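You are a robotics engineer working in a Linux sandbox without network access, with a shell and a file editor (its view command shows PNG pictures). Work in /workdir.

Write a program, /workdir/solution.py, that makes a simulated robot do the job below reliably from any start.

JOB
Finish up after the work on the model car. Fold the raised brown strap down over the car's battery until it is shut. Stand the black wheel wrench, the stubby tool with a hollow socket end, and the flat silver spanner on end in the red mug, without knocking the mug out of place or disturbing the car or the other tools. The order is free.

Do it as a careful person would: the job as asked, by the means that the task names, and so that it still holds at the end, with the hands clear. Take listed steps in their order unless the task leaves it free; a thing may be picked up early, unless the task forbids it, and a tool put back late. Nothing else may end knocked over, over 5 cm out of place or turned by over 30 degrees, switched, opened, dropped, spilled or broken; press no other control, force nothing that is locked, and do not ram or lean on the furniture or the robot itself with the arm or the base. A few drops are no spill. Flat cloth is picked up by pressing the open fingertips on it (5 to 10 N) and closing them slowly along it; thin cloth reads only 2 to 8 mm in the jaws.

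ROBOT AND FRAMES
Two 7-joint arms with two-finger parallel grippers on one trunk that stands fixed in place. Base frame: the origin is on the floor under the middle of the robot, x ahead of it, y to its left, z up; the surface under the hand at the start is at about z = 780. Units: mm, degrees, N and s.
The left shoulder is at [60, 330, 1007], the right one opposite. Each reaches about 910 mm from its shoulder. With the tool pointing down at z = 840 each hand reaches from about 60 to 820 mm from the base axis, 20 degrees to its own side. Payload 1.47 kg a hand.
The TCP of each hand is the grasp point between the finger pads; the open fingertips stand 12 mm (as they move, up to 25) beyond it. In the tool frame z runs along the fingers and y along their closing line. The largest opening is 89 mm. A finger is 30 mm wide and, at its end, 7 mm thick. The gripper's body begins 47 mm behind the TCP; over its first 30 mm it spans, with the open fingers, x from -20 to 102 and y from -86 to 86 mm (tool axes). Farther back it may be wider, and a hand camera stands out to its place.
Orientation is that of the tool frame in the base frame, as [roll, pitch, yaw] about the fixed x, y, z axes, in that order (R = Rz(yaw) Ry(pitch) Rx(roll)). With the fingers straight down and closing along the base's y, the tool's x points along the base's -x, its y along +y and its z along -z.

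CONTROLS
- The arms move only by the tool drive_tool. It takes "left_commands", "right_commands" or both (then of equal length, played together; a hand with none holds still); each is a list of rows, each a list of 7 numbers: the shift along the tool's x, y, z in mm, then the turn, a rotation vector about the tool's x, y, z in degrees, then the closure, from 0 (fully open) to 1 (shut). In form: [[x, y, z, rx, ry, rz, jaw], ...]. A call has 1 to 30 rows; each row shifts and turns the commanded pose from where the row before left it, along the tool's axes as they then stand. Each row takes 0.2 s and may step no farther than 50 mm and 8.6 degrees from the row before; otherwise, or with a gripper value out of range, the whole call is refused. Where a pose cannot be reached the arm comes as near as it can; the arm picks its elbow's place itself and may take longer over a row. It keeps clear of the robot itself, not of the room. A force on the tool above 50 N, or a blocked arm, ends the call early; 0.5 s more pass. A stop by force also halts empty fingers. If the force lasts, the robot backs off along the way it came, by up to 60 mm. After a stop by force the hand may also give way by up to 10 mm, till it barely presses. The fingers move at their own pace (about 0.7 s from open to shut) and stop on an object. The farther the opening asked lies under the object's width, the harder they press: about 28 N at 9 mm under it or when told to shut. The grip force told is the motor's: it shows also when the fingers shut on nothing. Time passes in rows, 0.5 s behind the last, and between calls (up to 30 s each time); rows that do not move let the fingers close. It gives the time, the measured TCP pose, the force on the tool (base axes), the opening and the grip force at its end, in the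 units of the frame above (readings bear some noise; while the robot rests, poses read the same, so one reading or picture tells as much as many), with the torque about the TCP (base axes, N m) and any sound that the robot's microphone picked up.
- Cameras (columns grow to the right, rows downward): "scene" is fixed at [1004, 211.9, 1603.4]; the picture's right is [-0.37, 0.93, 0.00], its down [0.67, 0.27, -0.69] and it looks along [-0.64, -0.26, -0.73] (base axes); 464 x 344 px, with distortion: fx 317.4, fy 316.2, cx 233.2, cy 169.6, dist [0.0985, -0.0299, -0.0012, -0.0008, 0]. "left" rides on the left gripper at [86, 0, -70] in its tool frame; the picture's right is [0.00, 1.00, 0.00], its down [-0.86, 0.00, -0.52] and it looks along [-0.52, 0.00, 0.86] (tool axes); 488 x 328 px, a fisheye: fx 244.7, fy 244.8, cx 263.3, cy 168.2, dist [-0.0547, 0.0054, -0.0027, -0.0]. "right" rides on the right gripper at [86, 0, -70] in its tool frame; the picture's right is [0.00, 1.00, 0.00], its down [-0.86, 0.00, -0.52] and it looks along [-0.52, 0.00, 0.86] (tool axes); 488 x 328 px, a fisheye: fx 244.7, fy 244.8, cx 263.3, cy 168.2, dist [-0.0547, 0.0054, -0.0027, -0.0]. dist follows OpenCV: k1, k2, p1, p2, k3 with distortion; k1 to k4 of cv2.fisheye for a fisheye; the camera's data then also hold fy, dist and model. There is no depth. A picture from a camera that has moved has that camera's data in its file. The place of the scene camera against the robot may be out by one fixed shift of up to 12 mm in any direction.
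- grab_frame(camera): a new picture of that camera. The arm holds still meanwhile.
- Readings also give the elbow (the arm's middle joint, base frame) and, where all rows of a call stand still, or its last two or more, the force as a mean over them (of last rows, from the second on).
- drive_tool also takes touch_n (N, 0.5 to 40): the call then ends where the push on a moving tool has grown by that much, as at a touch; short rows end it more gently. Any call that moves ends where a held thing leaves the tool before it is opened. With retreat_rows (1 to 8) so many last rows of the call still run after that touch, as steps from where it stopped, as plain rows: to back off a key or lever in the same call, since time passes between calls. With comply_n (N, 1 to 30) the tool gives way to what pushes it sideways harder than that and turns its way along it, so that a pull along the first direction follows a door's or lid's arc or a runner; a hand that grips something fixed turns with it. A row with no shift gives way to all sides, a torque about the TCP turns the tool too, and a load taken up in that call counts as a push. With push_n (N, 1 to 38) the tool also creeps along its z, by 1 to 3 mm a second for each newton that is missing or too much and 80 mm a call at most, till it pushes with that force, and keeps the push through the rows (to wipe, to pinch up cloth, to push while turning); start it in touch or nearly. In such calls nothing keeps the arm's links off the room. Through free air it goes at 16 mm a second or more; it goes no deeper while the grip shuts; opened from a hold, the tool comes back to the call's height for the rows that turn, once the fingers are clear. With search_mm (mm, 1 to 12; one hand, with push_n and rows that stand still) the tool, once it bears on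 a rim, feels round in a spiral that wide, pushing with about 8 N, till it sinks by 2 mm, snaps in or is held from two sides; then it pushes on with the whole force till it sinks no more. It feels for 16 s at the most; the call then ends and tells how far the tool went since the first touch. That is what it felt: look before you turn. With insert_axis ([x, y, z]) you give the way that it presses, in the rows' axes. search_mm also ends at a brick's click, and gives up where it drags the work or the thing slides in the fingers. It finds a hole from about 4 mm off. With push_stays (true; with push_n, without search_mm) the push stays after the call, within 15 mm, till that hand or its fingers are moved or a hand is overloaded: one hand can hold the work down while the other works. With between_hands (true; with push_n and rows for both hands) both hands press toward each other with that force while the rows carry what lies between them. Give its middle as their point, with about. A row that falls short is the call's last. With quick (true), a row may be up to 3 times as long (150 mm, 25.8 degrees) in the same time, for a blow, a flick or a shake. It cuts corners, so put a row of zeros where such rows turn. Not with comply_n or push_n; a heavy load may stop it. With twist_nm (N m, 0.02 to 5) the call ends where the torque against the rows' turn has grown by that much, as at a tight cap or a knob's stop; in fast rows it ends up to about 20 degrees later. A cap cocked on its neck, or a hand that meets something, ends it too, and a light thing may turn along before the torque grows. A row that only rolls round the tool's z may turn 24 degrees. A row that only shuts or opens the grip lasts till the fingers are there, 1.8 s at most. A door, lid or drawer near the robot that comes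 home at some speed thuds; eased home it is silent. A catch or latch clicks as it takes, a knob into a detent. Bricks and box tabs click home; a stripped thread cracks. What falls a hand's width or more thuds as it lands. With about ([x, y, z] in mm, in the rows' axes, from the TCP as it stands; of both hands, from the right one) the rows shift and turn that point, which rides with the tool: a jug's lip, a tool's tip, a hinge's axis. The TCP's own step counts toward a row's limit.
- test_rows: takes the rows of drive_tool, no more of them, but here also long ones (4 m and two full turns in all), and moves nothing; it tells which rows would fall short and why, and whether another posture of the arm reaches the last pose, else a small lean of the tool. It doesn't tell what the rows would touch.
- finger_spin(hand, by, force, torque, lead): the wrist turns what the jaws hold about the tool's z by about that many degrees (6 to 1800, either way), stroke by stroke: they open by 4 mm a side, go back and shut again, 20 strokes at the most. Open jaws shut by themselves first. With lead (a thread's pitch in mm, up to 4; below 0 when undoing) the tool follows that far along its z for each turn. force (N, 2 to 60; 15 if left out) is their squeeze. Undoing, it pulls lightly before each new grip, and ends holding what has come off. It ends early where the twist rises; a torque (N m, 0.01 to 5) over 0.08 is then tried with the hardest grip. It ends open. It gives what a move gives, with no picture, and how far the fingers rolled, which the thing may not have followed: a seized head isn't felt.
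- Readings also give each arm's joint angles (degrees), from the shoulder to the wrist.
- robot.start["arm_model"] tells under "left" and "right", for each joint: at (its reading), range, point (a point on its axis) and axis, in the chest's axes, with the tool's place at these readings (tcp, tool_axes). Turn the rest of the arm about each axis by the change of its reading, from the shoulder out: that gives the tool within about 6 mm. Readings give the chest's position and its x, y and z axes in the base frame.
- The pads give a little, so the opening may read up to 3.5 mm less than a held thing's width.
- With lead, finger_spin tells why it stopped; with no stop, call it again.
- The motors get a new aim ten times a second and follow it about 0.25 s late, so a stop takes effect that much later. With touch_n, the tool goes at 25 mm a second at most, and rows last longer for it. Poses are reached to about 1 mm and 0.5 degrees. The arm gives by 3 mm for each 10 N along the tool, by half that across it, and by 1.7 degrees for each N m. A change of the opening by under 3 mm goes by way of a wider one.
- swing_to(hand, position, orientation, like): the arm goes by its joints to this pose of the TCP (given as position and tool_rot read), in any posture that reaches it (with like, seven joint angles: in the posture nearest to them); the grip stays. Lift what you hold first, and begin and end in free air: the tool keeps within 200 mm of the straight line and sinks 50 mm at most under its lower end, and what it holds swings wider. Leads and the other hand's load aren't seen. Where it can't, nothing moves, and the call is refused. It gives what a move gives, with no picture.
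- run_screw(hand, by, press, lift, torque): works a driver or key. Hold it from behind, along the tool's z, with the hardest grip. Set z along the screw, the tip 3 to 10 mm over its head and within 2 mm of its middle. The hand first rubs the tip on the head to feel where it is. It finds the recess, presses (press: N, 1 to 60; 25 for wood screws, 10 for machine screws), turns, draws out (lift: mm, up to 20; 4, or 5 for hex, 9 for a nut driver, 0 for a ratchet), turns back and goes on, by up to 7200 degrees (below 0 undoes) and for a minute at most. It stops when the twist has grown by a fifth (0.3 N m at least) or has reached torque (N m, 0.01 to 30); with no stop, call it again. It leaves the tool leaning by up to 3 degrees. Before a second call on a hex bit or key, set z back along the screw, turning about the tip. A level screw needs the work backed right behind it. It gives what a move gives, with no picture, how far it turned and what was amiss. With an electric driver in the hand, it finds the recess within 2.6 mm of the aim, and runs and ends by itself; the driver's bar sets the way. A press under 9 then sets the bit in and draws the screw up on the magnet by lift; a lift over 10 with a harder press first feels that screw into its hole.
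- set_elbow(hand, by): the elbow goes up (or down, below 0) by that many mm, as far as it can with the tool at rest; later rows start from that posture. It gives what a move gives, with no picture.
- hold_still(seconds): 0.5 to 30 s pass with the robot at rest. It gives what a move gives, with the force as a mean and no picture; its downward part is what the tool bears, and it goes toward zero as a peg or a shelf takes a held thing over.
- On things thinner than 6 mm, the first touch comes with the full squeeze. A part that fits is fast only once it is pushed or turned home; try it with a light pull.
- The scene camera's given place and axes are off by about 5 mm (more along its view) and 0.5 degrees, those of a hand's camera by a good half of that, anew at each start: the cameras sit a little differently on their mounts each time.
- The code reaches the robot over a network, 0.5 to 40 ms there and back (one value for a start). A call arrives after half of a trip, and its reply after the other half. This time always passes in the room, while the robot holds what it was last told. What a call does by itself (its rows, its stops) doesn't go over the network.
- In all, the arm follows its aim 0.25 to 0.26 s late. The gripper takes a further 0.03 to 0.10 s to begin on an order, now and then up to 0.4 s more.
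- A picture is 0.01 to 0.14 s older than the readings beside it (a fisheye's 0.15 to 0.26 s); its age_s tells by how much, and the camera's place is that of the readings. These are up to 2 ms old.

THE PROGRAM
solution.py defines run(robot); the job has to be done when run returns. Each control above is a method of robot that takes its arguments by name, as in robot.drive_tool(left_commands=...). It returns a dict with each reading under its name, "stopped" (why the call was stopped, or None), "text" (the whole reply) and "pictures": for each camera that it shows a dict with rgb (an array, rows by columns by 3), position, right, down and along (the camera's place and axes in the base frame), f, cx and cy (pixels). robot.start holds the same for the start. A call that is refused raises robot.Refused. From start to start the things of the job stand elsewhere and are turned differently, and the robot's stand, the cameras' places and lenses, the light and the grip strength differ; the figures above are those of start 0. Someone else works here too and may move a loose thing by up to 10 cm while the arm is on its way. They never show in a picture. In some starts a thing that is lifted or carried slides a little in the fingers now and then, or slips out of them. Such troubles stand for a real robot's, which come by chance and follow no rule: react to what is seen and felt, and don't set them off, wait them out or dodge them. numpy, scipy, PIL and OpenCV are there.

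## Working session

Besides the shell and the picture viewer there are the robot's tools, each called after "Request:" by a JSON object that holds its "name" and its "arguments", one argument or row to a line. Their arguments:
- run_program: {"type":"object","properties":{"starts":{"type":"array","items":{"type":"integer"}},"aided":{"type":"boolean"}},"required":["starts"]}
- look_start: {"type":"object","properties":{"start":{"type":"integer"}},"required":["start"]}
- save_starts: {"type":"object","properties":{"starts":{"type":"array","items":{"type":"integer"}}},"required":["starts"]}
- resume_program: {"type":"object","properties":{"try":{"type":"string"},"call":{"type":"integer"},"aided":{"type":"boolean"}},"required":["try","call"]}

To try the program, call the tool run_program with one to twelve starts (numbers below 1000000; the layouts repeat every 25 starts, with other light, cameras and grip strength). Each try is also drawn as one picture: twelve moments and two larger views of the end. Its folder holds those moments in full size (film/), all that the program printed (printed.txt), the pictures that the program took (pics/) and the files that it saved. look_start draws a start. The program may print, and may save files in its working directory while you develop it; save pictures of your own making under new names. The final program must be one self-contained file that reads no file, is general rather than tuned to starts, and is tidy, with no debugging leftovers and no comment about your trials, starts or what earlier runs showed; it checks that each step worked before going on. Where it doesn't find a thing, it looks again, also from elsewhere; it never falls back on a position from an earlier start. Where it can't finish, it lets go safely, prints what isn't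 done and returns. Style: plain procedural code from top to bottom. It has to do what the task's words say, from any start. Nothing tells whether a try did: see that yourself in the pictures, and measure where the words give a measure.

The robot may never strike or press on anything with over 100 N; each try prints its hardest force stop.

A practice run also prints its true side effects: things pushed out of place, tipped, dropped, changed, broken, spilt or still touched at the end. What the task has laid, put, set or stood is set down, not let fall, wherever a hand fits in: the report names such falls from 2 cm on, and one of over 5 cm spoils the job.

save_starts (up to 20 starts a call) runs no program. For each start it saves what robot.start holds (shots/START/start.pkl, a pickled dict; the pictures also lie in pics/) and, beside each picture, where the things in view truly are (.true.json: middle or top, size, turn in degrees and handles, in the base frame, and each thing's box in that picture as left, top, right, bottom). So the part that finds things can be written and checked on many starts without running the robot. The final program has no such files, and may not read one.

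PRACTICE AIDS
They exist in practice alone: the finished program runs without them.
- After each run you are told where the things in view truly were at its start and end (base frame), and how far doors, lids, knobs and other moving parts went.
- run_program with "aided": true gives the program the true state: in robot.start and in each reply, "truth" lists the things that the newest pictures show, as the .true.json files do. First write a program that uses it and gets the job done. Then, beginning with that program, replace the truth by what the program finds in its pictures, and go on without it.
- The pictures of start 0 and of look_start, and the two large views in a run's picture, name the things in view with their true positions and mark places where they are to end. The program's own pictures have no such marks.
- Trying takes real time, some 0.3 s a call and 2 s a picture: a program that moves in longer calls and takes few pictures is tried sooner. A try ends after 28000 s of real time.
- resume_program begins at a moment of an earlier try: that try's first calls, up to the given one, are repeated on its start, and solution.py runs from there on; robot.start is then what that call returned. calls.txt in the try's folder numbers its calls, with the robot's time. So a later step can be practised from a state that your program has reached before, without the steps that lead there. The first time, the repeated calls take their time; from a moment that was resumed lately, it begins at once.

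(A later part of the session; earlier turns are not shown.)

```bash
cd /workdir && cat src/b_see.py | head -c 29000
```

```text
# ---------------------------------------------------------------- pictures

def project(view, points):
    """Pixel places of base-frame points in a hand camera's fisheye picture."""
    d = (points - view["position"]) @ view["axes"]
    r = np.hypot(d[..., 0], d[..., 1]) + 1e-9
    t, k = np.arctan2(r, d[..., 2]), view["dist"]
    t2 = np.minimum(t * t, 2.5)
    s = t * (1 + t2 * (k[0] + t2 * (k[1] + t2 * (k[2] + t2 * k[3])))) / r
    return np.stack([view["cx"] + view["f"] * s * d[..., 0], view["cy"] + view["fy"] * s * d[..., 1]], -1)


def make_view(picture, tcp, axes, opening, camera):
    """A picture as planes of brightness, redness and warmth (against the bench's colour) and of usable pixels."""
    view = {key: picture[key] for key in ("f", "fy", "cx", "cy", "dist")}
    view.update(position=picture["position"] + axes @ camera["shift"], tcp=tcp, tool_axes=axes,
                axes=np.column_stack([picture["right"], picture["down"], picture["along"]]))
    rgb = cv2.GaussianBlur(np.asarray(picture["rgb"], np.float32), (0, 0), 0.6)
    rows, cols = np.indices(rgb.shape[:2])
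    usable = (np.hypot(cols - view["cx"], rows - view["cy"]) < 1.02 * view["f"]).astype(np.uint8)
    for corners in box_corners(hand_boxes(opening)[:7]):
        outline = cv2.convexHull(project(view, tcp + corners @ axes.T).round().astype(np.int32))
        cv2.fillConvexPoly(usable, outline, 0)
    usable = cv2.erode(usable, np.ones((9, 9), np.uint8))
    r, g, b = np.log(rgb + 12).transpose(2, 0, 1)
    view["planes"] = np.dstack([(r + g + b) / 3, r - g, g - b, usable]).astype(np.float32)
    if "cast" not in camera:
        _, red, warm, seen = sample(view, ground_grid((250.0, 480.0, -450.0, 450.0), 10.0, BENCH))
        camera["cast"] = np.array([np.median(red[seen]), np.median(warm[seen])])
    view["planes"][..., 1:3] -= camera["cast"]
    return view


def sample(view, points):
    """Brightness, redness, warmth and usability where the points show in the picture."""
    uv = project(view, points).astype(np.float32).reshape(-1, 2)
    padded = np.resize(uv, (-(-len(uv) // 512), 512, 2))
    values = cv2.remap(view["planes"], padded, None, cv2.INTER_LINEAR).reshape(-1, 4)[:len(uv)]
    light, red, warm, usable = np.moveaxis(values.reshape(*points.shape[:-1], 4), -1, 0)
    return light, red, warm, usable > 0.99


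def step_across(view, points, normals, pixels):
    """What the planes gain from outside to inside an outline, and where that can be seen."""
    reach = np.linalg.norm(points - view["position"], axis=-1, keepdims=True) * pixels / view["f"]
    inner, outer = sample(view, points - reach * normals), sample(view, points + reach * normals)
    return inner[0] - outer[0], inner[1] - outer[1], inner[2] - outer[2], inner[3] & outer[3]


def soft(value, scale):
    return value / (np.abs(value) + scale)


def seen_mean(values, weights, seen, least):
    """Weighted mean over what is seen; it falls off when less than the least share is seen."""
    return (values * weights * seen).sum(-1) / np.maximum((weights * seen).sum(-1), least * weights.sum(-1))


def fit_camera(view, opening):
    """How far the camera sits from where the view has it (tool axes), by the edges of the open fingers."""
    w, tip = opening / 2, fingertip(opening) - 3
    edges = (([15, w + 7, tip - 11], [15, w + 7, tip - 1], [0, 1, 0]), ([15, w + 6, tip], [15, w + 3, tip], [0, 0, 1]),
             ([12, w, tip - 1], [-12, w, tip - 1], [0, -1, 0]), ([-14, w, tip - 5], [-14, w, tip - 35], [0, -1, 0]))
    edges = np.concatenate([np.stack([np.linspace(a, b, 8), np.tile(normal, (8, 1))], 1) for a, b, normal in edges])
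    points, normals = np.concatenate([edges, edges * [1, -1, 1]]).transpose(1, 0, 2) @ view["tool_axes"].T

    def rate(shifts, pixels):
        moved = view["tcp"] + points - (shifts @ view["tool_axes"].T)[:, None]
        return soft(-step_across(view, moved, normals, pixels)[0], 0.4).mean(1)
    grid = np.array(list(itertools.product(np.arange(-6.0, 6.1, 1.5), repeat=3)))
    rough, _ = climb(lambda shifts: rate(shifts, 2.0), grid[np.argmax(rate(grid, 3.0))], [0.8] * 3, 1)
    return climb(lambda shifts: rate(shifts, 1.3), rough, [0.4] * 3, 2)


def ground_grid(area, step, z):
    x, y = np.meshgrid(np.arange(area[0], area[1], step), np.arange(area[2], area[3], step), indexing="ij")
    return np.dstack([x, y, np.full_like(x, z)])


def area_round(place, reach):
    return place[0] - reach, place[0] + reach, place[1] - reach, place[1] + reach


def peaks(rates, count, spacing):
    rates, found = rates.copy(), []
    for _ in range(count):
        i, j = np.unravel_index(np.argmax(rates), rates.shape)
        found.append((i, j))
        rates[max(0, i - spacing):i + spacing + 1, max(0, j - spacing):j + spacing + 1] = -np.inf
    return found


# ---------------------------------------------------------------- finding the tools

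def tool_outline(name):
    """Rows of [along, across, normal along, normal across, weight] round a tool."""
    profile = WRENCH_PROFILE if name == "wrench" else SPANNER_PROFILE
    along = np.arange(profile[0, 0] + 2.0, profile[-1, 0] - 1, 3.0)
    half = np.interp(along, *profile.T)
    slope = np.interp(along + 0.5, *profile.T) - np.interp(along - 0.5, *profile.T)
    normals = unit(np.c_[-slope, np.ones_like(slope)])
    side = [np.c_[along, half, normals, np.where(np.abs(slope) > 0.4, 2.0, 1.0)]]
    if name == "wrench":
        side.append([[63 * end, across, end, 0, 2] for end in (-1, 1) for across in (1, 3, 5, 7)])
    else:
        for centre, radius, first, last, sign in ((-76.3, 10.6, 50, 180, 1), (-76.3, 7, 10, 180, -1),
                                                  (73, 14.4, 55, 130, 1), (74, 7, 95, 180, -1)):
            out = heading(np.arange(first, last, 120.0 / radius))[:, :2]
            side.append(np.c_[[centre, 0] + radius * out, sign * out, np.full(len(out), 1.2 if sign > 0 else 0.7)])
    side = np.vstack(side)
    return np.vstack([side, side * [1, -1, 1, -1, 1]])


OUTLINE = {name: tool_outline(name) for name in LENGTH}


def rate_tool(view, name, centre, axis, flat, pixels, least, mug=None):
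    """How well the tool fits the picture at many centres and axes; flat is the way its width spans.

    With a mug, what its wall hides is left out.
    """
    along, across, n_along, n_across, weights = OUTLINE[name].T
    axis, flat = axis[:, None], flat[:, None]
    points = centre[:, None] + along[:, None] * axis
    sight = unit(points - view["position"])
    aside = unit(np.cross(axis, sight))
    if name == "wrench":
        depth = np.cross(axis, aside)
        bulge = np.sqrt(np.where(along < 0, 12.7, 10.0) ** 2 - np.minimum(across ** 2, 100)) * (np.abs(n_along) == 1)
        points = points - depth * (bulge * np.sign(along * (sight * axis).sum(-1) * (sight * depth).sum(-1)))[..., None]
        points = points + across[:, None] * aside
    else:
        face_on = (aside * flat).sum(-1, keepdims=True)
        aside = aside * np.where(face_on < 0, -1, 1)
        points = points + across[:, None] * flat + 2.2 * (1 - face_on ** 2) * n_across[:, None] * aside
    light, red, warm, seen = step_across(view, points, n_along[:, None] * axis + n_across[:, None] * aside, pixels)
    if mug is not None:
        ray = view["position"] - points
        mouth = points + ray * (MUG_RIM - points[..., 2:]) / np.maximum(ray[..., 2:], 1)
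        seen &= (points[..., 2] > MUG_RIM + 3) | (np.linalg.norm(mouth[..., :2] - mug, axis=-1) < MUG_INSIDE - 3)
    if name == "wrench":
        gains = soft(-light, 0.3)
    else:
        edge = np.hypot(light, 2 * (red + warm))
        light, red, warm, _ = step_across(view, points, n_across[:, None] * axis - n_along[:, None] * aside, pixels)
        gains = soft(edge, 0.15) - 0.7 * soft(np.hypot(light, 2 * (red + warm)), 0.15)
    opposite = len(weights) // 2
    gains = 0.2 * gains + 0.8 * np.minimum(gains, np.roll(gains, opposite, 1))
    return seen_mean(gains, weights, seen & np.roll(seen, opposite, 1), least)


def pixel_size(view, place):
    return np.linalg.norm(place - view["position"]) / view["f"]


def colour_suits(view, name, place):
    """1 if the colour within the outline suits the lying tool (black, or bare metal), down to 0 if not."""
    middle = np.linspace(*lying_ends(name, place), 41)[1:-1, None]
    across = np.linspace(-1, 1, 5)[:, None] * heading(place[2] + 90)
    light, red, warm, seen = sample(view, middle + across * (9 if name == "wrench" else 3))
    beside, _, _, beside_seen = sample(view, middle + across[[0, -1]] * 28)
    seen = seen.all(1)
    if seen.sum() < 12 or not beside_seen.any():
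        return 0.0
    ground = np.median(beside[beside_seen])
    plain = (np.abs(np.median(red, 1) - 0.05) < 0.33) & (np.abs(np.median(warm, 1)) < 0.42)
    shade = light.min(1) < ground - 0.4 if name == "wrench" else light.max(1) > ground - 0.8
    return float(np.clip((plain[seen].mean() - 0.65) / 0.28, 0, 1) * np.clip((shade[seen].mean() - 0.4) / 0.4, 0, 1))


def doubt_at(car, places):
    """What a tool's rating loses at these places: a little on the cluttered mat, all off the bench or under the car."""
    if car is None:
        return np.zeros(places.shape[:-1])
    across, along = np.moveaxis((places[..., :2] - car[:2]) @ heading(car[2] + np.array([0, 90]))[:, :2].T, -1, 0)
    barred = (across < 12 - EDGE_BEFORE_CAR) | ((across > 30) & (np.abs(along - WHEELBASE / 2) < 330))
    return np.where(barred, np.inf, 0.13 * (across > -MAT_BEFORE_CAR))


def fit_lying(view, name, guess):
    """Refine the place of a lying tool; gives it with its rating. Edges that run on past its ends count against it."""
    def rate(rows, pixels):
        return rate_tool(view, name, at_height(rows, guess[3] + AXIS_HEIGHT[name]), heading(rows[:, 2]),
                         heading(rows[:, 2] + 90), pixels, 0.7)
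    wide = max(1.2, 2.5 / pixel_size(view, at_height(guess, guess[3])))
    rough, _ = climb(lambda rows: rate(rows, wide), guess[:3], [2.0, 2.0, 1.5], 1)
    place, rating = climb(lambda rows: rate(rows, 1.2), rough, [1.0, 1.0, 0.7], 2)
    runs_on = rate(place + np.array([[-1], [1]]) * LENGTH[name] * heading(place[2]), 2.0).max()
    place = np.r_[place, guess[3]]
    return place, (rating - max(runs_on - 0.08, 0)) * colour_suits(view, name, place)


def find_tool(view, name, area, car, level=BENCH):
    """Search an area of the bench for a lying tool's outline at every turn; gives its place and a rating."""
    step, margin = 2.5, 38
    grid = ground_grid(np.array(area) + np.array([-1, 1, -1, 1]) * step * margin, step, level + AXIS_HEIGHT[name])
    light, red, warm, seen = sample(view, grid)
    seen = cv2.erode(seen.astype(np.uint8), np.ones((5, 5), np.uint8))
    slopes = [np.gradient(cv2.GaussianBlur(plane, (0, 0), 0.7)) for plane in (light, 2 * (red + warm))]
    if name == "wrench":
        field = (slopes[0][0] + 1j * slopes[0][1]) / (np.hypot(*slopes[0]) + 0.1)
    else:
        field = sum((gx + 1j * gy) ** 2 for gx, gy in slopes) / (sum(gx * gx + gy * gy for gx, gy in slopes) + 0.002)
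    shape = [fft.next_fast_len(n) for n in seen.shape]
    spectrum = fft.fft2((field * seen).astype(np.complex64), shape)
    outline = np.vstack([OUTLINE[name], OUTLINE[name] * [-1, 1, -1, 1, 1]])
    best, turn = np.full(seen.shape, -np.inf), np.zeros(seen.shape)
    for yaw in np.arange(0.0, 180.0, 3.0):
        spin = np.exp(1j * np.radians(yaw))
        cells = (outline[:, 0] + 1j * outline[:, 1]) * spin / step
        normals = ((outline[:, 2] + 1j * outline[:, 3]) * spin) ** (1 if name == "wrench" else 2)
        kernel = np.zeros(shape, np.complex64)
        np.add.at(kernel, (cells.real.round().astype(int), cells.imag.round().astype(int)), normals * outline[:, 4])
        rates = fft.ifft2(spectrum * fft.fft2(kernel).conj()).real[:seen.shape[0], :seen.shape[1]]
        turn[rates > best], best = yaw, np.maximum(best, rates)
    best[:margin] = best[-margin:] = best[:, :margin] = best[:, -margin:] = -np.inf
    best[np.isinf(doubt_at(car, grid))] = -np.inf
    found = [fit_lying(view, name, [*grid[i, j, :2], turn[i, j] + flip, level])
             for i, j in peaks(best, 5, 8) for flip in (0, 180)]
    return max([(place, rating - doubt_at(car, place)) for place, rating in found], key=lambda item: item[1])


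def find_clutter(view, name, place):
    """Spheres for whatever else lies on the bench round a tool."""
    grid = ground_grid(area_round(place, 200), 2.0, BENCH + 8)
    light, red, warm, seen = sample(view, grid)
    differs = np.zeros(seen.shape)
    for plane, offset, weight in ((light, 0.0, 1.0), (red, 2.0, 1.5), (warm, 2.0, 1.5)):
        plane = np.where(seen, plane, np.median(plane[seen]))
        ground = cv2.medianBlur(np.clip((plane + offset) * 45, 0, 255).astype(np.uint8), 41) / 45 - offset
        differs += (weight * (plane - ground)) ** 2
    solid = cv2.morphologyEx((differs > 0.33 ** 2).astype(np.uint8), cv2.MORPH_OPEN, np.ones((5, 5), np.uint8))
    points = grid[::3, ::3][solid[::3, ::3] > 0]
    points = points[segment_distance(points[:, :2], *lying_ends(name, place)[:, :2]) > 21]
    return np.c_[points + 4 * UP, np.full(len(points), 4.0)]


def lying_ends(name, place):
    return at_height(place, place[3] + AXIS_HEIGHT[name]) + np.array([[-0.5], [0.5]]) * LENGTH[name] * heading(place[2])


def held_axis(fit):
    """The way from the fingers to the held tool's free end, in the tool frame."""
    return heading(fit[..., 3])[..., [0, 2, 1]]


def held_ends(held, fit):
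    return fit[:3] - np.array([[0.0], [LENGTH[held["name"]]]]) * held_axis(fit)


def without(view, points):
    """The picture with the pixels that a convex body covers marked as unusable."""
    planes = view["planes"].copy()
    outline = cv2.convexHull(project(view, points.reshape(-1, 3)).round().astype(np.int32))
    planes[..., 3] = cv2.fillConvexPoly(planes[..., 3].copy(), outline, 0)
    return dict(view, planes=planes)


def without_held(view, held):
    return without(view, view["tcp"] + box_corners(held_boxes(held)) @ view["tool_axes"].T)


def without_wrench(view, ends):
    ring = 15 * heading(np.arange(0, 360, 30.0))
    return without(view, ends[:, None] + np.vstack([ring - 6 * UP, ring + 6 * UP]))


def rate_held(view, held, fits, pixels):
    name, axis = held["name"], held_axis(fits) @ view["tool_axes"].T
    centre = view["tcp"] + fits[:, :3] @ view["tool_axes"].T - axis * LENGTH[name] / 2
    return rate_tool(view, name, centre, held["end"] * axis, np.tile(view["tool_axes"][:, 1], (len(fits), 1)), pixels, 0.5)


def fit_held(view, held, slides, turns):
    """Measure how the tool sits in the fingers, trying slides along its axis and turns about the grip."""
    last, grip = held["fit"], held["grip"]
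    reach = (last[:3] - grip) @ held_axis(last)
    sight = unit(last[:3] - CAMERA)
    ways = np.array([[sight[2], 0, -sight[0], 0], [*sight, 0], [0, 1, 0, 0], [0, 0, 0, 1]])

    def rate(rows, pixels):
        fits = last + rows @ ways
        off_grip = np.linalg.norm(np.cross(held_axis(fits), fits[:, :3] - grip), axis=1)
        return (rate_held(view, held, fits, pixels) - 0.01 * (off_grip / 2.5) ** 2
                - 0.015 * np.log1p((rows / [6, 4, 1, 3]) ** 2).sum(1))
    tried = np.array([[0, 0, 0, last[3] + turn] for turn in turns])
    tried = np.vstack([np.c_[grip + (reach + slide) * held_axis(tried), tried[:, 3]] for slide in slides])
    rows = (tried - last) @ ways.T
    found = []
    for k in np.argsort(-rate(rows, 3.5))[:3]:
        rough, _ = climb(lambda r: rate(r, 2.5), rows[k], [1.0, 2.5, 0.6, 1.5], 1)
        found.append(climb(lambda r: rate(r, 1.5), rough, [0.5, 1.2, 0.3, 0.7], 1))
    best, rating = max(found, key=lambda item: item[1])
    return last + best @ ways, rating


def fit_standing(views, name, mug):
    """Find a tool that stands in the mug; gives its foot and top, and a rating, in which the worst view counts less."""
    room = MUG_INSIDE - AXIS_HEIGHT[name] + 2

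    def line(rows):
        foot = at_height(mug + rows[:, :2], MUG_FLOOR + 2)
        return foot, unit(at_height(mug + rows[:, 2:4], MUG_RIM) - foot)

    def rate(rows, end, roll, pixels):
        foot, axis = line(rows)
        flat = unit(np.cross(axis, heading(roll)))
        rates = [rate_tool(view, name, foot + axis * LENGTH[name] / 2, end * axis, flat, pixels, 0.55, mug)
                 for view in views]
        outside = np.maximum(np.linalg.norm(rows.reshape(-1, 2, 2), axis=2) - room, 0).sum(1)
        return (np.sum(rates, 0) - 0.6 * np.min(rates, 0)) / (len(views) - 0.6) - 0.03 * outside
    ring = heading(np.arange(0, 360, 12.0))[:, :2] * (room - 4)
    spots = np.vstack([[[0, 0]], ring[::5] / 2, ring[::3]])
    rows = np.array([[*foot, *mouth] for foot in spots for mouth in np.vstack([ring, spots[:7]])])
    kinds = [(end, roll) for end in (1, -1) for roll in ((0.0,) if name == "wrench" else (0.0, 45.0, 90.0, 135.0))]
    rates = np.array([rate(rows, *kind, 3.5) for kind in kinds])
    found = []
    for k in np.argsort(-rates.max(1))[:3]:
        rough, _ = climb(lambda r: rate(r, *kinds[k], 2.5), rows[np.argmax(rates[k])], [4.0, 4.0, 2.0, 2.0], 1)
        found.append(climb(lambda r: rate(r, *kinds[k], 1.3), rough, [2.0, 2.0, 1.0, 1.0], 1))
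    best, rating = max(found, key=lambda item: item[1])
    foot, axis = line(best[None])
    return np.vstack([foot, foot + axis * (LENGTH[name] - 2)]), rating


# ---------------------------------------------------------------- finding the mug

def rate_mug(view, places, pixels):
    """How well the mug at many places fits the picture: its pale rim and the edges of its red wall."""
    centre = at_height(places, 0.0)[:, None]
    offset = at_height(view["position"], 0.0) - centre
    distance = np.linalg.norm(offset, axis=-1)
    angles = np.arange(-175.0, 180.0, 10.0)
    out, along = heading(bearing(offset) + angles), heading(bearing(offset) + angles + 90)
    rim = centre + (MUG_RIM - 1) * UP + (MUG_RADIUS - 2.3) * out
    reach = np.linalg.norm(rim - view["position"], axis=-1, keepdims=True)
    normals = unit(np.cross(along, view["position"] - rim))
    pixel, half = reach * pixels / view["f"], 1 + 1.3 * np.abs((normals * out).sum(-1, keepdims=True))
    inner, middle, fringe, outer, beyond = (sample(view, rim + normals * shift) for shift in (
        -half - pixel, 0.0, half, half + pixel, half + 2 * pixel))
    facing = distance * np.cos(np.radians(angles)) - MUG_RADIUS
    walled = facing * (MUG_RIM - BENCH) / reach[..., 0] > 2.5 * pixel[..., 0]
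    seen = inner[3] & middle[3] & beyond[3]
    cream = np.clip(2 - np.hypot(inner[1] - 0.15, inner[2] - 0.2) / 0.15, 0, 1)
    ridge = cream * (soft(middle[0] - inner[0], 0.1) + soft(middle[0] - outer[0], 0.1)) / 2
    red = np.where(walled, soft(outer[1] - inner[1], 0.2), soft(fringe[1] - beyond[1], 0.12))

    graze = np.degrees(np.arccos(MUG_RADIUS / np.maximum(distance, MUG_RADIUS)))
    sides = heading(bearing(offset) + graze * np.repeat([-1, 1], 7))
    heights = np.tile(np.linspace(BENCH + 12, MUG_RIM - 8, 7), 2)[:, None] * UP
    points = np.concatenate([centre + (BENCH + 2) * UP + (MUG_RADIUS - 1) * out, centre + MUG_RADIUS * sides + heights], 1)
    _, wall, _, wall_seen = step_across(view, points, np.concatenate([unit(out - UP), sides], 1), pixels)
    weights = np.concatenate([np.ones(seen.shape), 0.5 * walled,
                              np.clip(3 * distance / reach.mean(1) - 0.8, 0, 1.5) * np.ones(14)], 1)
    return seen_mean(np.concatenate([(ridge + red) / 2, soft(wall, 0.3)], 1), weights,
                     np.concatenate([seen, wall_seen], 1), 0.45)


def fit_mug(view, guess):
    wide = max(1.5, 3.0 / pixel_size(view, at_height(guess, MUG_RIM)))
    rough, _ = climb(lambda rows: rate_mug(view, rows, wide), guess[:2], [3.0, 3.0], 2)
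    return climb(lambda rows: rate_mug(view, rows, 1.5), rough, [1.0, 1.0], 3)


def find_mug(view, area):
    """Search an area for the mug; gives the place of its axis and a rating."""
    grid = ground_grid(area, 5.0, MUG_RIM)
    near_red = np.zeros(grid.shape[:2], np.uint8)
    for drop in (0, 45):
        _, red, _, seen = sample(view, grid - drop * UP)
        near_red |= (red > 0.45) & seen
    near_red = cv2.dilate(near_red, np.ones((25, 25), np.uint8)) > 0
    rates = np.full(near_red.shape, -1.0)
    if near_red.any():
        wide = max(2.0, 3.5 / pixel_size(view, grid[near_red].mean(0)))
        rates[near_red] = rate_mug(view, grid[near_red], wide)
    return max((fit_mug(view, grid[i, j]) for i, j in peaks(rates, 3, 3)), key=lambda item: item[1])


def mug_gone(view, mug):
    """Whether a close picture shows enough of the mug's place to tell that it is no longer there."""
    in_view = sample(view, at_height(mug, MUG_RIM) + (MUG_RADIUS + 3) * heading(HANDLE_WAYS))[3].mean() > 0.55
    places = ground_grid(area_round(mug, 5), 2.0, 0.0).reshape(-1, 3)
    return in_view and rate_mug(view, places, 2.0).max() < SEEN["mug from close"]


def handle_free(view, mug):
    """For each of HANDLE_WAYS, whether the picture shows that the mug's handle does not point that way."""
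    points = at_height(mug, 0.0) + heading(HANDLE_WAYS)[:, None] * HANDLE_ARC[:, :1] + HANDLE_ARC[:, 1:] * UP
    sight = unit(points - view["position"])
    aside = unit(np.cross(sight, UP))
    _, red, _, seen = sample(view, points + np.array([-7, 0, 7])[:, None, None, None] * aside)
    wall = at_height(mug, 0.0) + np.linspace(BENCH, MUG_RIM, 6)[:, None, None, None] * UP - view["position"]
    hidden = (np.linalg.norm(np.cross(wall, sight), axis=-1) < MUG_RADIUS + 2).any(0)
    return (seen.all(0) & ~hidden & (red.max(0) < 0.3)).sum(1) >= 2


# ---------------------------------------------------------------- finding the car and its strap

def rate_wheel(view, places, yaw):
    """How well a white rim in a black tyre, facing the robot, fits the picture at many places."""
    angles = np.radians(np.arange(0, 360, 15.0))[:, None]
    out = np.cos(angles) * heading(np.asarray(yaw, float) + 90)[..., None, :] + np.sin(angles) * UP
    centre = at_height(places, AXLE_HEIGHT)[..., None, :]
    hub, spokes, rim, tyre = (sample(view, centre + radius * out) for radius in (4, 28, 40, 50))
    gain = (soft(rim[0] - tyre[0], 0.6) + 0.5 * soft(spokes[0] - tyre[0], 0.6) + 0.3 * soft(spokes[0] - hub[0], 0.6)
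            - np.abs(rim[1] - 0.12) - np.abs(rim[2] - 0.12)) / 1.8
    return seen_mean(gain, np.ones(len(angles)), rim[3] & tyre[3] & spokes[3] & hub[3], 0.9)


def fit_car(views, guess):
    def rate(cars):
        wheels = on_car(cars, [[0, 0, 0], [0, WHEELBASE, 0]])
        rates = np.array([rate_wheel(view, wheels, cars[:, 2:]) for view in views])
        return rates.max(0).mean(1) + 0.3 * np.maximum(rates, 0).sum((0, 2))
    car, _ = climb(rate, guess, [3.0, 3.0, 0.8], 4)
    wheels = on_car(car, [[0, 0, 0], [0, WHEELBASE, 0]])
    return car, float(np.max([rate_wheel(view, wheels, car[2]) for view in views], 0).min())


def find_car(views):
    """Find the car by its two near wheels; gives [x, y, yaw] and a rating."""
    step = 6.0
    grid = ground_grid((420.0, 900.0, -560.0, 640.0), step, AXLE_HEIGHT)
    rates = np.max([rate_wheel(view, grid, 0.0) for view in views], 0)
    front = cv2.dilate(rates, np.ones((3, 3), np.uint8))
    found = []
    for yaw in np.arange(-40.0, 41.0, 2.0):
        shift = np.round(WHEELBASE * heading(yaw + 90)[:2] / step).astype(int)
        pairs = rates + np.roll(front, -shift, (0, 1))
        i, j = np.unravel_index(np.argmax(pairs), pairs.shape)
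        found.append((pairs[i, j], [*grid[i, j, :2], yaw]))
    return fit_car(views, max(found)[1])


def strap_point(angle, radius, above=0.0):
    """A point of the strap in the car's frame: so far from the hinge and so far over its middle plane."""
    c, s = np.cos(np.radians(angle)), np.sin(np.radians(angle))
    return HINGE + np.stack(np.broadcast_arrays(0.0, radius * c - above * s, radius * s + above * c), -1)


def rate_strap(view, cars, angles):
    """How well a brown bar, at many car places and strap angles, fits the picture."""
    def brown(points):
        _, red, warm, seen = sample(view, points)
        return np.clip(np.minimum(warm - 0.1, 0.9 - red) / 0.3, 0, 1) * np.clip((red - 0.12) / 0.15, 0, 1), seen
    line = on_car(cars, strap_point(angles[:, None], np.linspace(12, STRAP_LENGTH - 6, 24), 1.0))
    across = heading(cars[:, 2])[:, None]
    normal = unit(np.cross(line[:, -1:] - line[:, :1], line - view["position"]))
    half = 9 * np.abs((normal * across).sum(-1, keepdims=True)) + 1
    pixel = np.linalg.norm(line - view["position"], axis=-1, keepdims=True) / view["f"]
    inside = [brown(line + k * half * normal) for k in (-0.7, 0, 0.7)]
    outside = [brown(line + k * (half + 1.5 * pixel) * normal)[0] for k in (-1, 1)]
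    gain = sum(value for value, _ in inside) / 3 - sum(outside) / 2
    beyond, seen = brown(line[:, -1] + 12 * unit(line[:, -1] - line[:, 0]))
    return seen_mean(gain, np.ones(24), inside[1][1], 0.8) - 0.05 * beyond * seen


def fit_strap(views, car):
    """Refine the car's place by its strap; gives the car, the strap's angle and a rating."""
    def rate(rows):
        cars = np.c_[rows[:, :2], np.full(len(rows), car[2])]
        drift = np.linalg.norm(rows[:, :2] - car[:2], axis=1)
        return np.mean([rate_strap(view, cars, rows[:, 2]) for view in views], 0) - 0.1 * (drift / 12) ** 2
    grid = np.array(list(itertools.product(range(-9, 10, 3), range(-9, 10, 3), range(0, 104, 2)))) + [*car[:2], 0]
    best, rating = climb(rate, grid[np.argmax(rate(grid))], [1.5, 1.5, 1.0], 2)
    return np.r_[best[:2], car[2]], best[2], rating
```

```bash
cd /workdir && cat src/c_plan.py
```

```text
# ---------------------------------------------------------------- the arm's model

def arm_model(start, hand):
    given, chest = start["arm_model"][hand], np.array(start["chest axes"]).T
    axes = unit(np.array(given["axis"]) @ chest.T)
    limits = np.array(given["range"], float)
    limits[3], limits[5] = np.clip(limits[3], 12, 164), np.clip(limits[5], -70, 155)
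    model = {"at": np.array(given["at"]), "limits": limits, "axes": axes,
             "skew": np.array([np.cross(np.eye(3), axis) for axis in axes]),
             "points": np.array(given["point"]) @ chest.T + start["chest position"],
             "tcp": chest @ given["tcp"] + start["chest position"],
             "tool": Rotation.from_matrix(chest @ np.array(given["tool_axes"]).T).as_matrix()}
    model["parked"] = postures(model, PARK[hand][None], np.zeros(1))[0]
    return model


def forward(model, joints):
    """TCP, tool axes, and a point and the direction of each joint's axis, for rows of joint angles."""
    turns = np.radians(joints - model["at"])[..., None, None]
    spin, shift = np.tile(np.eye(3), (len(joints), 1, 1)), np.zeros((len(joints), 3))
    points, axes = [], []
    for j, skew in enumerate(model["skew"]):
        points.append(spin @ model["points"][j] + shift)
        axes.append(spin @ model["axes"][j])
        spin = spin @ (np.eye(3) + np.sin(turns[:, j]) * skew + (1 - np.cos(turns[:, j])) * (skew @ skew))
        shift = points[-1] - spin @ model["points"][j]
    return spin @ model["tcp"] + shift, spin @ model["tool"], np.stack(points, 1), np.stack(axes, 1)


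def solve(model, joints, poses, rounds):
    """Joint angles near the given ones for rows of hand poses, and by how much they miss."""
    goal = tool_axes(poses[:, 3], poses[:, 4])
    for _ in range(rounds):
        tcp, tool, points, axes = forward(model, joints)
        error = np.c_[(poses[:, :3] - tcp) / 300, Rotation.from_matrix(goal @ tool.transpose(0, 2, 1)).as_rotvec()]
        effect = np.concatenate([np.cross(axes, tcp[:, None] - points) / 300, axes], 2)
        change = (effect @ np.linalg.solve(effect.transpose(0, 2, 1) @ effect + 1e-3 * np.eye(6), error[..., None]))
        change = np.degrees(change[..., 0])
        joints = joints + change / np.maximum(1, np.abs(change).max(1, keepdims=True) / 20)
    return joints, 300 * np.linalg.norm(error, axis=1)


def postures(model, poses, swivels):
    """Elbow-up joint angles for rows of hand poses, with the elbow swung aside by about the given angles."""
    joints = np.tile([0.0, 0.0, 0.0, 90.0, 0.0, 90.0, 0.0], (len(poses), 1))
    joints[:, 0] = bearing(poses[:, :3] - model["points"][0]) * np.sign(model["axes"][0, 2]) - 0.7 * swivels
    joints[:, 2] = swivels
    _, tool, _, axes = forward(model, joints)
    joints[:, 6] = wrap(poses[:, 3] - bearing(tool[:, :, 0])) * np.sign(axes[:, 6, 2])
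    for share, rounds in ((0.0, 12), (0.25, 3), (0.5, 3), (0.75, 3), (1.0, 5)):
        joints, _ = solve(model, joints, poses * [1, 1, 1, 1, share], rounds)
    joints[:, ::2] = wrap(joints[:, ::2])
    return joints


def arm_spheres(model, joints):
    """Spheres [x, y, z, radius] for the upper arm, the forearm and the wrist."""
    tcp, tool, points, axes = forward(model, joints)
    back = axes[:, 4] * np.sign(((points[:, 3] - points[:, 4]) * axes[:, 4]).sum(1, keepdims=True))
    parts = [((points[:, 1] + points[:, 2]) / 2, 70), (points[:, 3], 75)]
    parts += [(points[:, 4] + length * back, 58) for length in (0, 80, 160, 240)]
    parts += [(tcp - length * tool[:, :, 2], 47) for length in (170, 215, 260)]
    return np.stack([np.c_[centre, np.full(len(centre), radius)] for centre, radius in parts], 1)


# ---------------------------------------------------------------- what is in the way

def spheres_along(a, b, radius):
    count = max(2, int(np.linalg.norm(np.subtract(b, a)) / max(0.7 * radius, 5)) + 1)
    return np.c_[np.linspace(a, b, count), np.full(count, float(radius))]


def car_spheres(car, whole):
    """The car's wheels, posts, aerial and leads; the whole car also has its deck and its strap."""
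    ring = np.array([[23, 36 * np.cos(a), AXLE_HEIGHT + 36 * np.sin(a), 27] for a in np.radians(range(0, 360, 30))])
    parts = [ring, ring + [0, WHEELBASE, 0, 0]]
    bars = [([52, -58, 170], [230, -58, 170], 18), ([145, 95, 135], [145, 35, 275], 8),
            ([91, 174, 105], [105, 178, 150], 7), ([105, 178, 150], [150, 190, 150], 7),
            ([110, 245, 110], [190, 245, 110], 35), ([70, 420, 150], [220, 420, 150], 30)]
    if whole:
        bars += [([115, -80, 75], [115, 470, 75], 50), ([60, 440, 75], [220, 440, 75], 50),
                 ([103, 27, 100], [103, 100, 225], 14)]
    parts += [spheres_along(np.add(a, BENCH * UP), np.add(b, BENCH * UP), radius) for a, b, radius in bars]
    parts = np.vstack(parts)
    return np.c_[on_car(car, parts[:, :3]), parts[:, 3]]


def mug_spheres(scene):
    """The mug's wall, its handle wherever that may point, and the tools that stand in it."""
    centre = at_height(scene["mug"], 0.0)
    ring = centre + (MUG_RADIUS - 2) * heading(np.arange(0, 360, 7.5))
    parts = [np.c_[ring + (MUG_RIM - 2) * UP, np.full(len(ring), 2.5)],
             spheres_along(centre + (BENCH + 15) * UP, centre + (MUG_RIM - MUG_RADIUS - 3) * UP, MUG_RADIUS + 2)]
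    for way in HANDLE_WAYS[~scene["handle free"]]:
        parts.append(np.c_[centre + heading(way) * HANDLE_ARC[:, :1] + HANDLE_ARC[:, 1:] * UP, np.full(5, 9.0)])
    for name, ends in scene["standing"].items():
        foot, top = centre + ends
        parts.append(spheres_along(foot, top - 6 * unit(top - foot), 13.5 if name == "wrench" else 11))
    return np.vstack(parts)


def obstacles(job, hand, but=None, whole_car=True):
    """Spheres for all that this hand must keep clear of, the rest of the robot included: its other arm is parked."""
    scene, other = job["scene"], HANDS[hand == "left"]
    tcp, model = PARK[other][:3], job["models"][other]
    parts = [arm_spheres(model, model["parked"][None])[0] + [0, 0, 0, ARM_MARGIN],
             spheres_along(tcp + 30 * UP, tcp + 110 * UP, 105 + ARM_MARGIN), spheres_along(*POST, 35)]
    for side, radius in ((hand, 75), (other, 75 + ARM_MARGIN)):
        shoulder = job["models"][side]["points"][0]
        parts.append(spheres_along(shoulder - 250 * UP, shoulder + 20 * UP, radius))
    if scene["car"] is not None:
        parts.append(car_spheres(scene["car"], whole_car))
    if scene["mug"] is not None:
        parts.append(mug_spheres(scene))
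    parts += [spheres_along(*lying_ends(name, place), 13) for name, place in scene["lying"].items() if name != but]
    return np.vstack(parts)


def hand_gaps(poses, boxes, spheres):
    """For rows of hand poses, the least gap between the hand's boxes and the spheres."""
    gaps = np.full(len(poses), 100.0)
    if len(spheres):
        local = (spheres[:, :3] - poses[:, None, :3]) @ tool_axes(poses[:, 3], poses[:, 4])
        for low, high in boxes:
            beyond = np.maximum(np.maximum(low - local, local - high), 0)
            gaps = np.minimum(gaps, (np.sqrt((beyond * beyond).sum(-1)) - spheres[:, 3]).min(1))
    return gaps


def held_boxes(held):
    centres = held["fit"][:3] - np.linspace(10, LENGTH[held["name"]] - 10, 7)[:, None] * held_axis(held["fit"])
    return np.stack([centres - 14, centres + 14], 1)


def rate_paths(model, joints, paths, boxes, spheres):
    """Follow many hand paths from the given joint angles.

    Gives for each its least gap (mm), its least room to a joint's limit (degrees; below 0 if the arm
    cannot follow) and how far its busiest joint turns.
    """
    gap, room, travel = np.full(len(paths), 100.0), np.full(len(paths), 180.0), np.zeros_like(joints)
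    corners = box_corners(boxes[4:]).reshape(-1, 3)
    for poses in paths.transpose(1, 0, 2):
        moved, miss = solve(model, joints, poses, 5)
        travel, joints = travel + np.abs(moved - joints), moved
        spare = np.minimum(joints - model["limits"][:, 0], model["limits"][:, 1] - joints).min(1)
        room = np.minimum(room, np.where(miss < 3, spare, -miss))
        arm = arm_spheres(model, joints)[:, 2:]
        apart = np.linalg.norm(arm[:, :, None, :3] - spheres[:, :3], axis=-1) - arm[..., 3:] - spheres[:, 3]
        lowest = poses[:, 2] + (tool_axes(poses[:, 3], poses[:, 4])[:, 2] @ corners.T).min(1)
        gap = np.min([gap, apart.min((1, 2)), (arm[..., 2] - arm[..., 3]).min(1) - BENCH, lowest - BENCH,
                      hand_gaps(poses, boxes, spheres)], 0)
    return gap, room, travel.max(1)


def merit(gap, room, travel):
    """One figure for a path: more is better, and below 0 it cannot be used."""
    good = 2 + np.minimum(gap, 20) / 20 + np.minimum(room, 20) / 20 - travel / 300
    return np.where((gap > 4) & (room > 2), good, -100.0)


def between(corners, count):
    """Paths with so many poses for each leg through rows of corner poses, given as (path, corner, 5)."""
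    corners = np.asarray(corners, float)
    shares = np.arange(1, count + 1)[:, None] / count
    legs = [corners[:, k, None] + shares * (corners[:, k + 1] - corners[:, k])[:, None]
            for k in range(corners.shape[1] - 1)]
    return np.concatenate([corners[:, :1]] + legs, 1)


def rate_ways(job, hand, ways, boxes, spheres, swivels=(-50, -25, 0, 25, 50)):
    """The merit of each way (a list of corner poses), and the joint angles that it is best begun with."""
    model, count = job["models"][hand], len(swivels)
    paths = np.repeat(between(ways, 3), count, 0)
    swivels = np.tile(np.array(swivels, float), len(ways))
    joints = postures(model, paths[:, 0], swivels)
    merits = (merit(*rate_paths(model, joints, paths, boxes, spheres)) - np.abs(swivels) / 250).reshape(-1, count)
    return merits.max(1), joints.reshape(-1, count, 7)[np.arange(len(ways)), merits.argmax(1)]


# ---------------------------------------------------------------- planning the grip and the stand

def nominal_hold(name, end, tilt, reach):
    """How a tool sits in fingers that took it off the bench leaning by tilt, so far from the end left free."""
    fit = np.array([0.0, 0.0, 0.0, tilt])
    grip = np.array([-15.0, 0, fingertip(GRIP_WIDTH[name])]) + AXIS_HEIGHT[name] * tool_axes(0, tilt)[2]
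    fit[:3] = grip + reach * held_axis(fit)
    return {"name": name, "end": end, "grip": grip, "fit": fit, "can stand": reach == REACH[name, end]}


def grip_pose(held, place):
    """The hand pose in which the tool, lying at that place, sits in the fingers as given."""
    free_end = lying_ends(held["name"], place)[(held["end"] + 1) // 2]
    return pose_with(held["fit"][:3], free_end, place[2] + 90 - 90 * held["end"], held["fit"][3])


def upright_pose(held, foot, yaw, lean=0.0):
    """The hand pose that holds the tool on end with its foot at a place, its top leaning toward the hand."""
    return pose_with(held["fit"][:3], foot, yaw, held["fit"][3] - 90 - lean)


def entry_height(scene):
    return max([MUG_RIM] + [ends[1, 2] for ends in scene["standing"].values()]) + 20


def way_to_mug(scene, held, yaw, source):
    """Poses beside the mug, on the side that the tool comes from: one to see into it, one with the tool on end."""
    inland = (source[:2] + [strip_middle(scene), source[1]]) / 2 - scene["mug"]
    beside = at_height(scene["mug"], entry_height(scene)) + np.copysign(100, inland @ heading(yaw + 90)[:2]) * heading(yaw + 90)
    return [pose_with(held["fit"][:3], beside + 25 * heading(yaw), yaw, -10.0), upright_pose(held, beside, yaw)]


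def stand_merits(job, hand, held, source):
    """For each of STAND_YAWS, how well the arm can look into the mug and stand the tool in it."""
    scene, ways = job["scene"], []
    for yaw in STAND_YAWS:
        above = upright_pose(held, at_height(scene["mug"], entry_height(scene)), yaw)
        down = upright_pose(held, at_height(scene["mug"], MUG_FLOOR + 10), yaw, MOST_LEAN[held["name"]])
        ways.append(way_to_mug(scene, held, yaw, source) + [above, down, backed_off(down)])
    spheres = obstacles(job, hand, but=held["name"])
    spheres = spheres[np.linalg.norm(spheres[:, :2] - scene["mug"], axis=1) > MUG_RADIUS + 5]
    return rate_ways(job, hand, ways, hand_boxes(RELEASE_OPENING), spheres, (0,))[0]


def backed_off(pose):
    return pose - np.r_[65 * tool_axes(pose[3], pose[4])[:, 2], 0, 0]


def best_spot(scene, held, yaw):
    """Where in the mug (from its axis) the tool's foot goes, for this yaw; gives the spot, the lean and a merit."""
    name = held["name"]
    spots = ground_grid((-26, 27, -26, 27), 2.0, 0.0).reshape(-1, 3)[:, :2]
    spots = spots[np.linalg.norm(spots, axis=1) < MUG_INSIDE - AXIS_HEIGHT[name] - 3]
    half = FOOT_WIDTH[name, held["end"]] / 2 - AXIS_HEIGHT[name]
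    section = spots[:, None] + np.linspace(-half, half, 3)[:, None] * heading(yaw + 90)[:2]
    to_wall = MUG_INSIDE - AXIS_HEIGHT[name] - np.linalg.norm(section, axis=-1).max(1)
    gap = to_wall
    for other, ends in scene["standing"].items():
        gap = np.minimum(gap, segment_distance(section, *ends[:, :2]).min(1) - AXIS_HEIGHT[other] - AXIS_HEIGHT[name])
    ahead, aside = spots @ heading(yaw)[:2], spots @ heading(yaw + 90)[:2]
    to_rim = np.sqrt(np.maximum((MUG_INSIDE - 3) ** 2 - (np.abs(aside) + 6) ** 2, 0)) - ahead - 4
    leans = np.clip(np.degrees(np.arctan2(to_rim, MUG_RIM - MUG_FLOOR)), 0, MOST_LEAN[name])
    poses = np.array([upright_pose(held, at_height(scene["mug"] + spot, MUG_FLOOR), yaw, lean)
                      for spot, lean in zip(spots, leans)])
    hand_gap = hand_gaps(poses, hand_boxes(RELEASE_OPENING), mug_spheres(scene))
    merits = np.minimum(gap, 6) / 3 + np.minimum(hand_gap, 8) / 4
    if scene["standing"] or name == "spanner":
        merits += np.minimum(gap, 12) / 8 + np.minimum(ahead, 14) / 30 - np.abs(aside) / 30
    else:
        merits += spots @ scene["far side"] / 20 - np.abs(to_wall - 6) / 4
    merits = np.where((gap > 1) & (hand_gap > 0.5), merits, merits - 100)
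    return spots[np.argmax(merits)], leans[np.argmax(merits)], merits.max()


def plan_stand(job, hand, held, source):
    """The yaws from which the held tool can be stood in the mug, the best first, with their merits."""
    merits = stand_merits(job, hand, held, source)
    safe = np.minimum(merits, np.minimum(np.roll(merits, 1), np.roll(merits, -1)))
    failed = (np.abs(wrap(STAND_YAWS[:, None] - job["bad yaws"])) < 25).sum(1)
    found = [(yaw, worth + best_spot(job["scene"], held, yaw)[2])
             for yaw, worth in zip(STAND_YAWS, merits + 0.3 * np.maximum(safe, 0) - failed) if worth > -50]
    return sorted([item for item in found if item[1] > -50], key=lambda item: -item[1])


def plan_grips(job, holds, present):
    """The ways to take a lying tool in one of the given holds, the best first; the present hand and end are favoured."""
    name, plans = holds[0]["name"], []
    place = job["scene"]["lying"][name]
    poses = np.array([grip_pose(held, place) for held in holds])
    openings = [GRIP_WIDTH[name] + spare for spare in (20, 10)]
    finger_gaps = np.array([hand_gaps(poses, hand_boxes(opening), job["scene"]["clutter"]) for opening in openings])
    for hand in HANDS:
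        ways = [[raised(pose, LOOK_LIFT), raised(pose, 60), pose] for pose in poses]
        spheres = obstacles(job, hand, but=name)
        if place[3] == MUG_RIM:
            spheres = spheres[(spheres[:, 2] > MUG_RIM) | (np.linalg.norm(spheres[:, :2] - place[:2], axis=1) > 130)]
        merits, joints = rate_ways(job, hand, ways, hand_boxes(openings[0]), spheres)
        for k in np.flatnonzero(merits > 0):
            narrow = int(finger_gaps[0, k] < 4)
            worth = (merits[k] + np.clip(finger_gaps[narrow, k], -4, 6) / 4 - 0.3 * narrow
                     - abs(holds[k]["fit"][3] - holds[0]["fit"][3]) / 25 + 0.2 * (holds[k]["end"] == -1)
                     + 0.8 * ((hand, holds[k]["end"]) == present)
                     - 0.6 * job["setbacks"].count((name, hand, holds[k]["end"]))
                     - 0.3 * job["setbacks"].count((name, hand, -holds[k]["end"])))
            plans.append({"hand": hand, "held": holds[k], "opening": openings[narrow], "joints": joints[k],
                          "merit": worth})
    return sorted(plans, key=lambda plan: -plan["merit"])


def choose_grip(job, name, present=None):
    """The best grip from which the tool can be stood in the mug; failing that, one to shift it to a better place."""
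    holds = [nominal_hold(name, end, tilt, REACH[name, end]) for end in (1, -1) for tilt in TILTS]
    for plan in plan_grips(job, holds, present):
        if plan["merit"] > 1 and plan_stand(job, plan["hand"], plan["held"], job["scene"]["lying"][name]):
            return plan
    holds = [nominal_hold(name, end, tilt, LENGTH[name] / 2 + offset)
             for end in (1, -1) for tilt in SHIFT_TILTS for offset in (0, 18, -18, 35, -35)]
    plans = plan_grips(job, holds, present)
    if not plans:
        raise Setback(f"no way to grip the {name} is free")
    return plans[0]


def free_places(job, hand, held):
    """Places on the bare bench, near where the held tool came from, to lay it down; the roomiest first."""
    name, source = held["name"], held["source"]
    places = np.array([[strip_middle(job["scene"]) + dx, source[1] + dy, source[2] + turn, BENCH]
                       for dx in (-50, -10, 30) for dy in range(-150, 151, 50) for turn in range(-90, 91, 45)])
    spheres = obstacles(job, hand, but=name)
    everything = np.vstack([spheres, job["scene"]["clutter"]])
    room = np.array([(segment_distance(everything[:, :3], *lying_ends(name, place)) - everything[:, 3]).min()
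                     for place in places])
    ways = [[raised(grip_pose(held, place), height) for height in (100, 0)] for place in places]
    merits = rate_ways(job, hand, ways, hand_boxes(RELEASE_OPENING), spheres, (0,))[0]
    merits += np.minimum(room, 110) / 40 - np.linalg.norm((places - source)[:, :3], axis=1) / 200
    return [places[k] for k in np.argsort(-merits) if merits[k] > -50 and room[k] > 25]


def plan_carry(job, hand, held, goal):
    """Ways for the hand, with the held tool, from where it is to a pose, the best first.

    Low ways are preferred, and those that keep the tool over the bare bench.
    """
    model, start = job["models"][hand], pose_of(job, hand)
    shoulder, shares = model["points"][0], np.linspace(0, 1, 17)
    spans = np.linalg.norm(np.array([start[:2], goal[:2]]) - shoulder[:2], axis=1)
    first = bearing(start[:3] - shoulder)
    sweep, bow, paths = wrap(bearing(goal[:3] - shoulder) - first), np.sin(np.pi * shares), []
    for lift, bulge, extra, lead in itertools.product((0, 70), (0, 90, -90), (0, 360, -360), (0.0, 0.15, -0.15)):
        path = np.tile(start, (len(shares), 1))
        spread = np.interp(shares, [0, 1], spans) + bulge * bow
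        path[:, :2] = shoulder[:2] + spread[:, None] * heading(first + sweep * shares)[:, :2]
        path[:, 2] = start[2] + (goal[2] - start[2]) * shares + lift * bow ** 0.5
        path[:, 3] = start[3] + (wrap(goal[3] - start[3]) + extra) * shares
        path[:, 4] = start[4] + (goal[4] - start[4]) * (shares + lead * bow)
        paths.append(path)
    paths = np.array(paths)
    boxes = np.concatenate([hand_boxes(GRIP_WIDTH[held["name"]]), held_boxes(held)])
    joints = np.tile(joints_of(job, hand), (len(paths), 1))
    gap, room, travel = rate_paths(model, joints, paths[:, 1:], boxes, obstacles(job, hand, but=held["name"]))
    middle = paths[..., :3] + tool_axes(paths[..., 3], paths[..., 4]) @ held_ends(held, held["fit"]).mean(0)
    exposed = (np.clip(np.abs(middle[..., 0] - strip_middle(job["scene"])) - 110, 0, 100) / 60
               + (np.linalg.norm(middle[..., :2] - job["scene"]["mug"], axis=-1) < 85))
    length = np.linalg.norm(np.diff(middle, axis=1), axis=-1).sum(1)
    merits = merit(gap - 8, room + 6, travel) - exposed.mean(1) - (length + 2 * middle[..., 2].mean(1)) / 1000
    return [paths[k, 1:] for k in np.argsort(-merits)[:3] if merits[k] > -50]


def plan_strap(job, angle):
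    """The ways for a shut hand to lay the strap down, the best first."""
    car, plans = job["scene"]["car"], []
    tips = [strap_point(angle, PUSH_RADIUS, 30) + 70 * UP, strap_point(angle, PUSH_RADIUS, 30)]
    tips += [strap_point(a, PUSH_RADIUS, 5 + 7 * np.sin(np.radians(a))) for a in np.linspace(max(angle, 6), 6, 6)]
    tips = on_car(car, tips + [strap_point(0, PUSH_RADIUS, 3)]) - 2 * heading(car[2])
    corner = np.array([15.0, 0, fingertip(0)])
    styles = list(itertools.product((180, 168, 192), (-35, -25, -45, -55)))
    ways = np.array([[pose_with(corner, tip, car[2] + yaw, pitch) for tip in tips] for yaw, pitch in styles])
    ways = np.concatenate([ways[:, :1] + np.r_[-110 * heading(car[2])[:2], 40, 0, 0], ways], 1)
    for hand in HANDS:
        merits, joints = rate_ways(job, hand, ways, hand_boxes(0), obstacles(job, hand, whole_car=False), (-25, 0, 25))
        plans += [{"hand": hand, "way": ways[k], "joints": joints[k],
                   "merit": merits[k] - abs(yaw - 180) / 60 - abs(pitch + 35) / 40 - 0.5 * (hand != job["last hand"])}
                  for k, (yaw, pitch) in enumerate(styles) if merits[k] > 0]
    return sorted(plans, key=lambda plan: -plan["merit"])
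```

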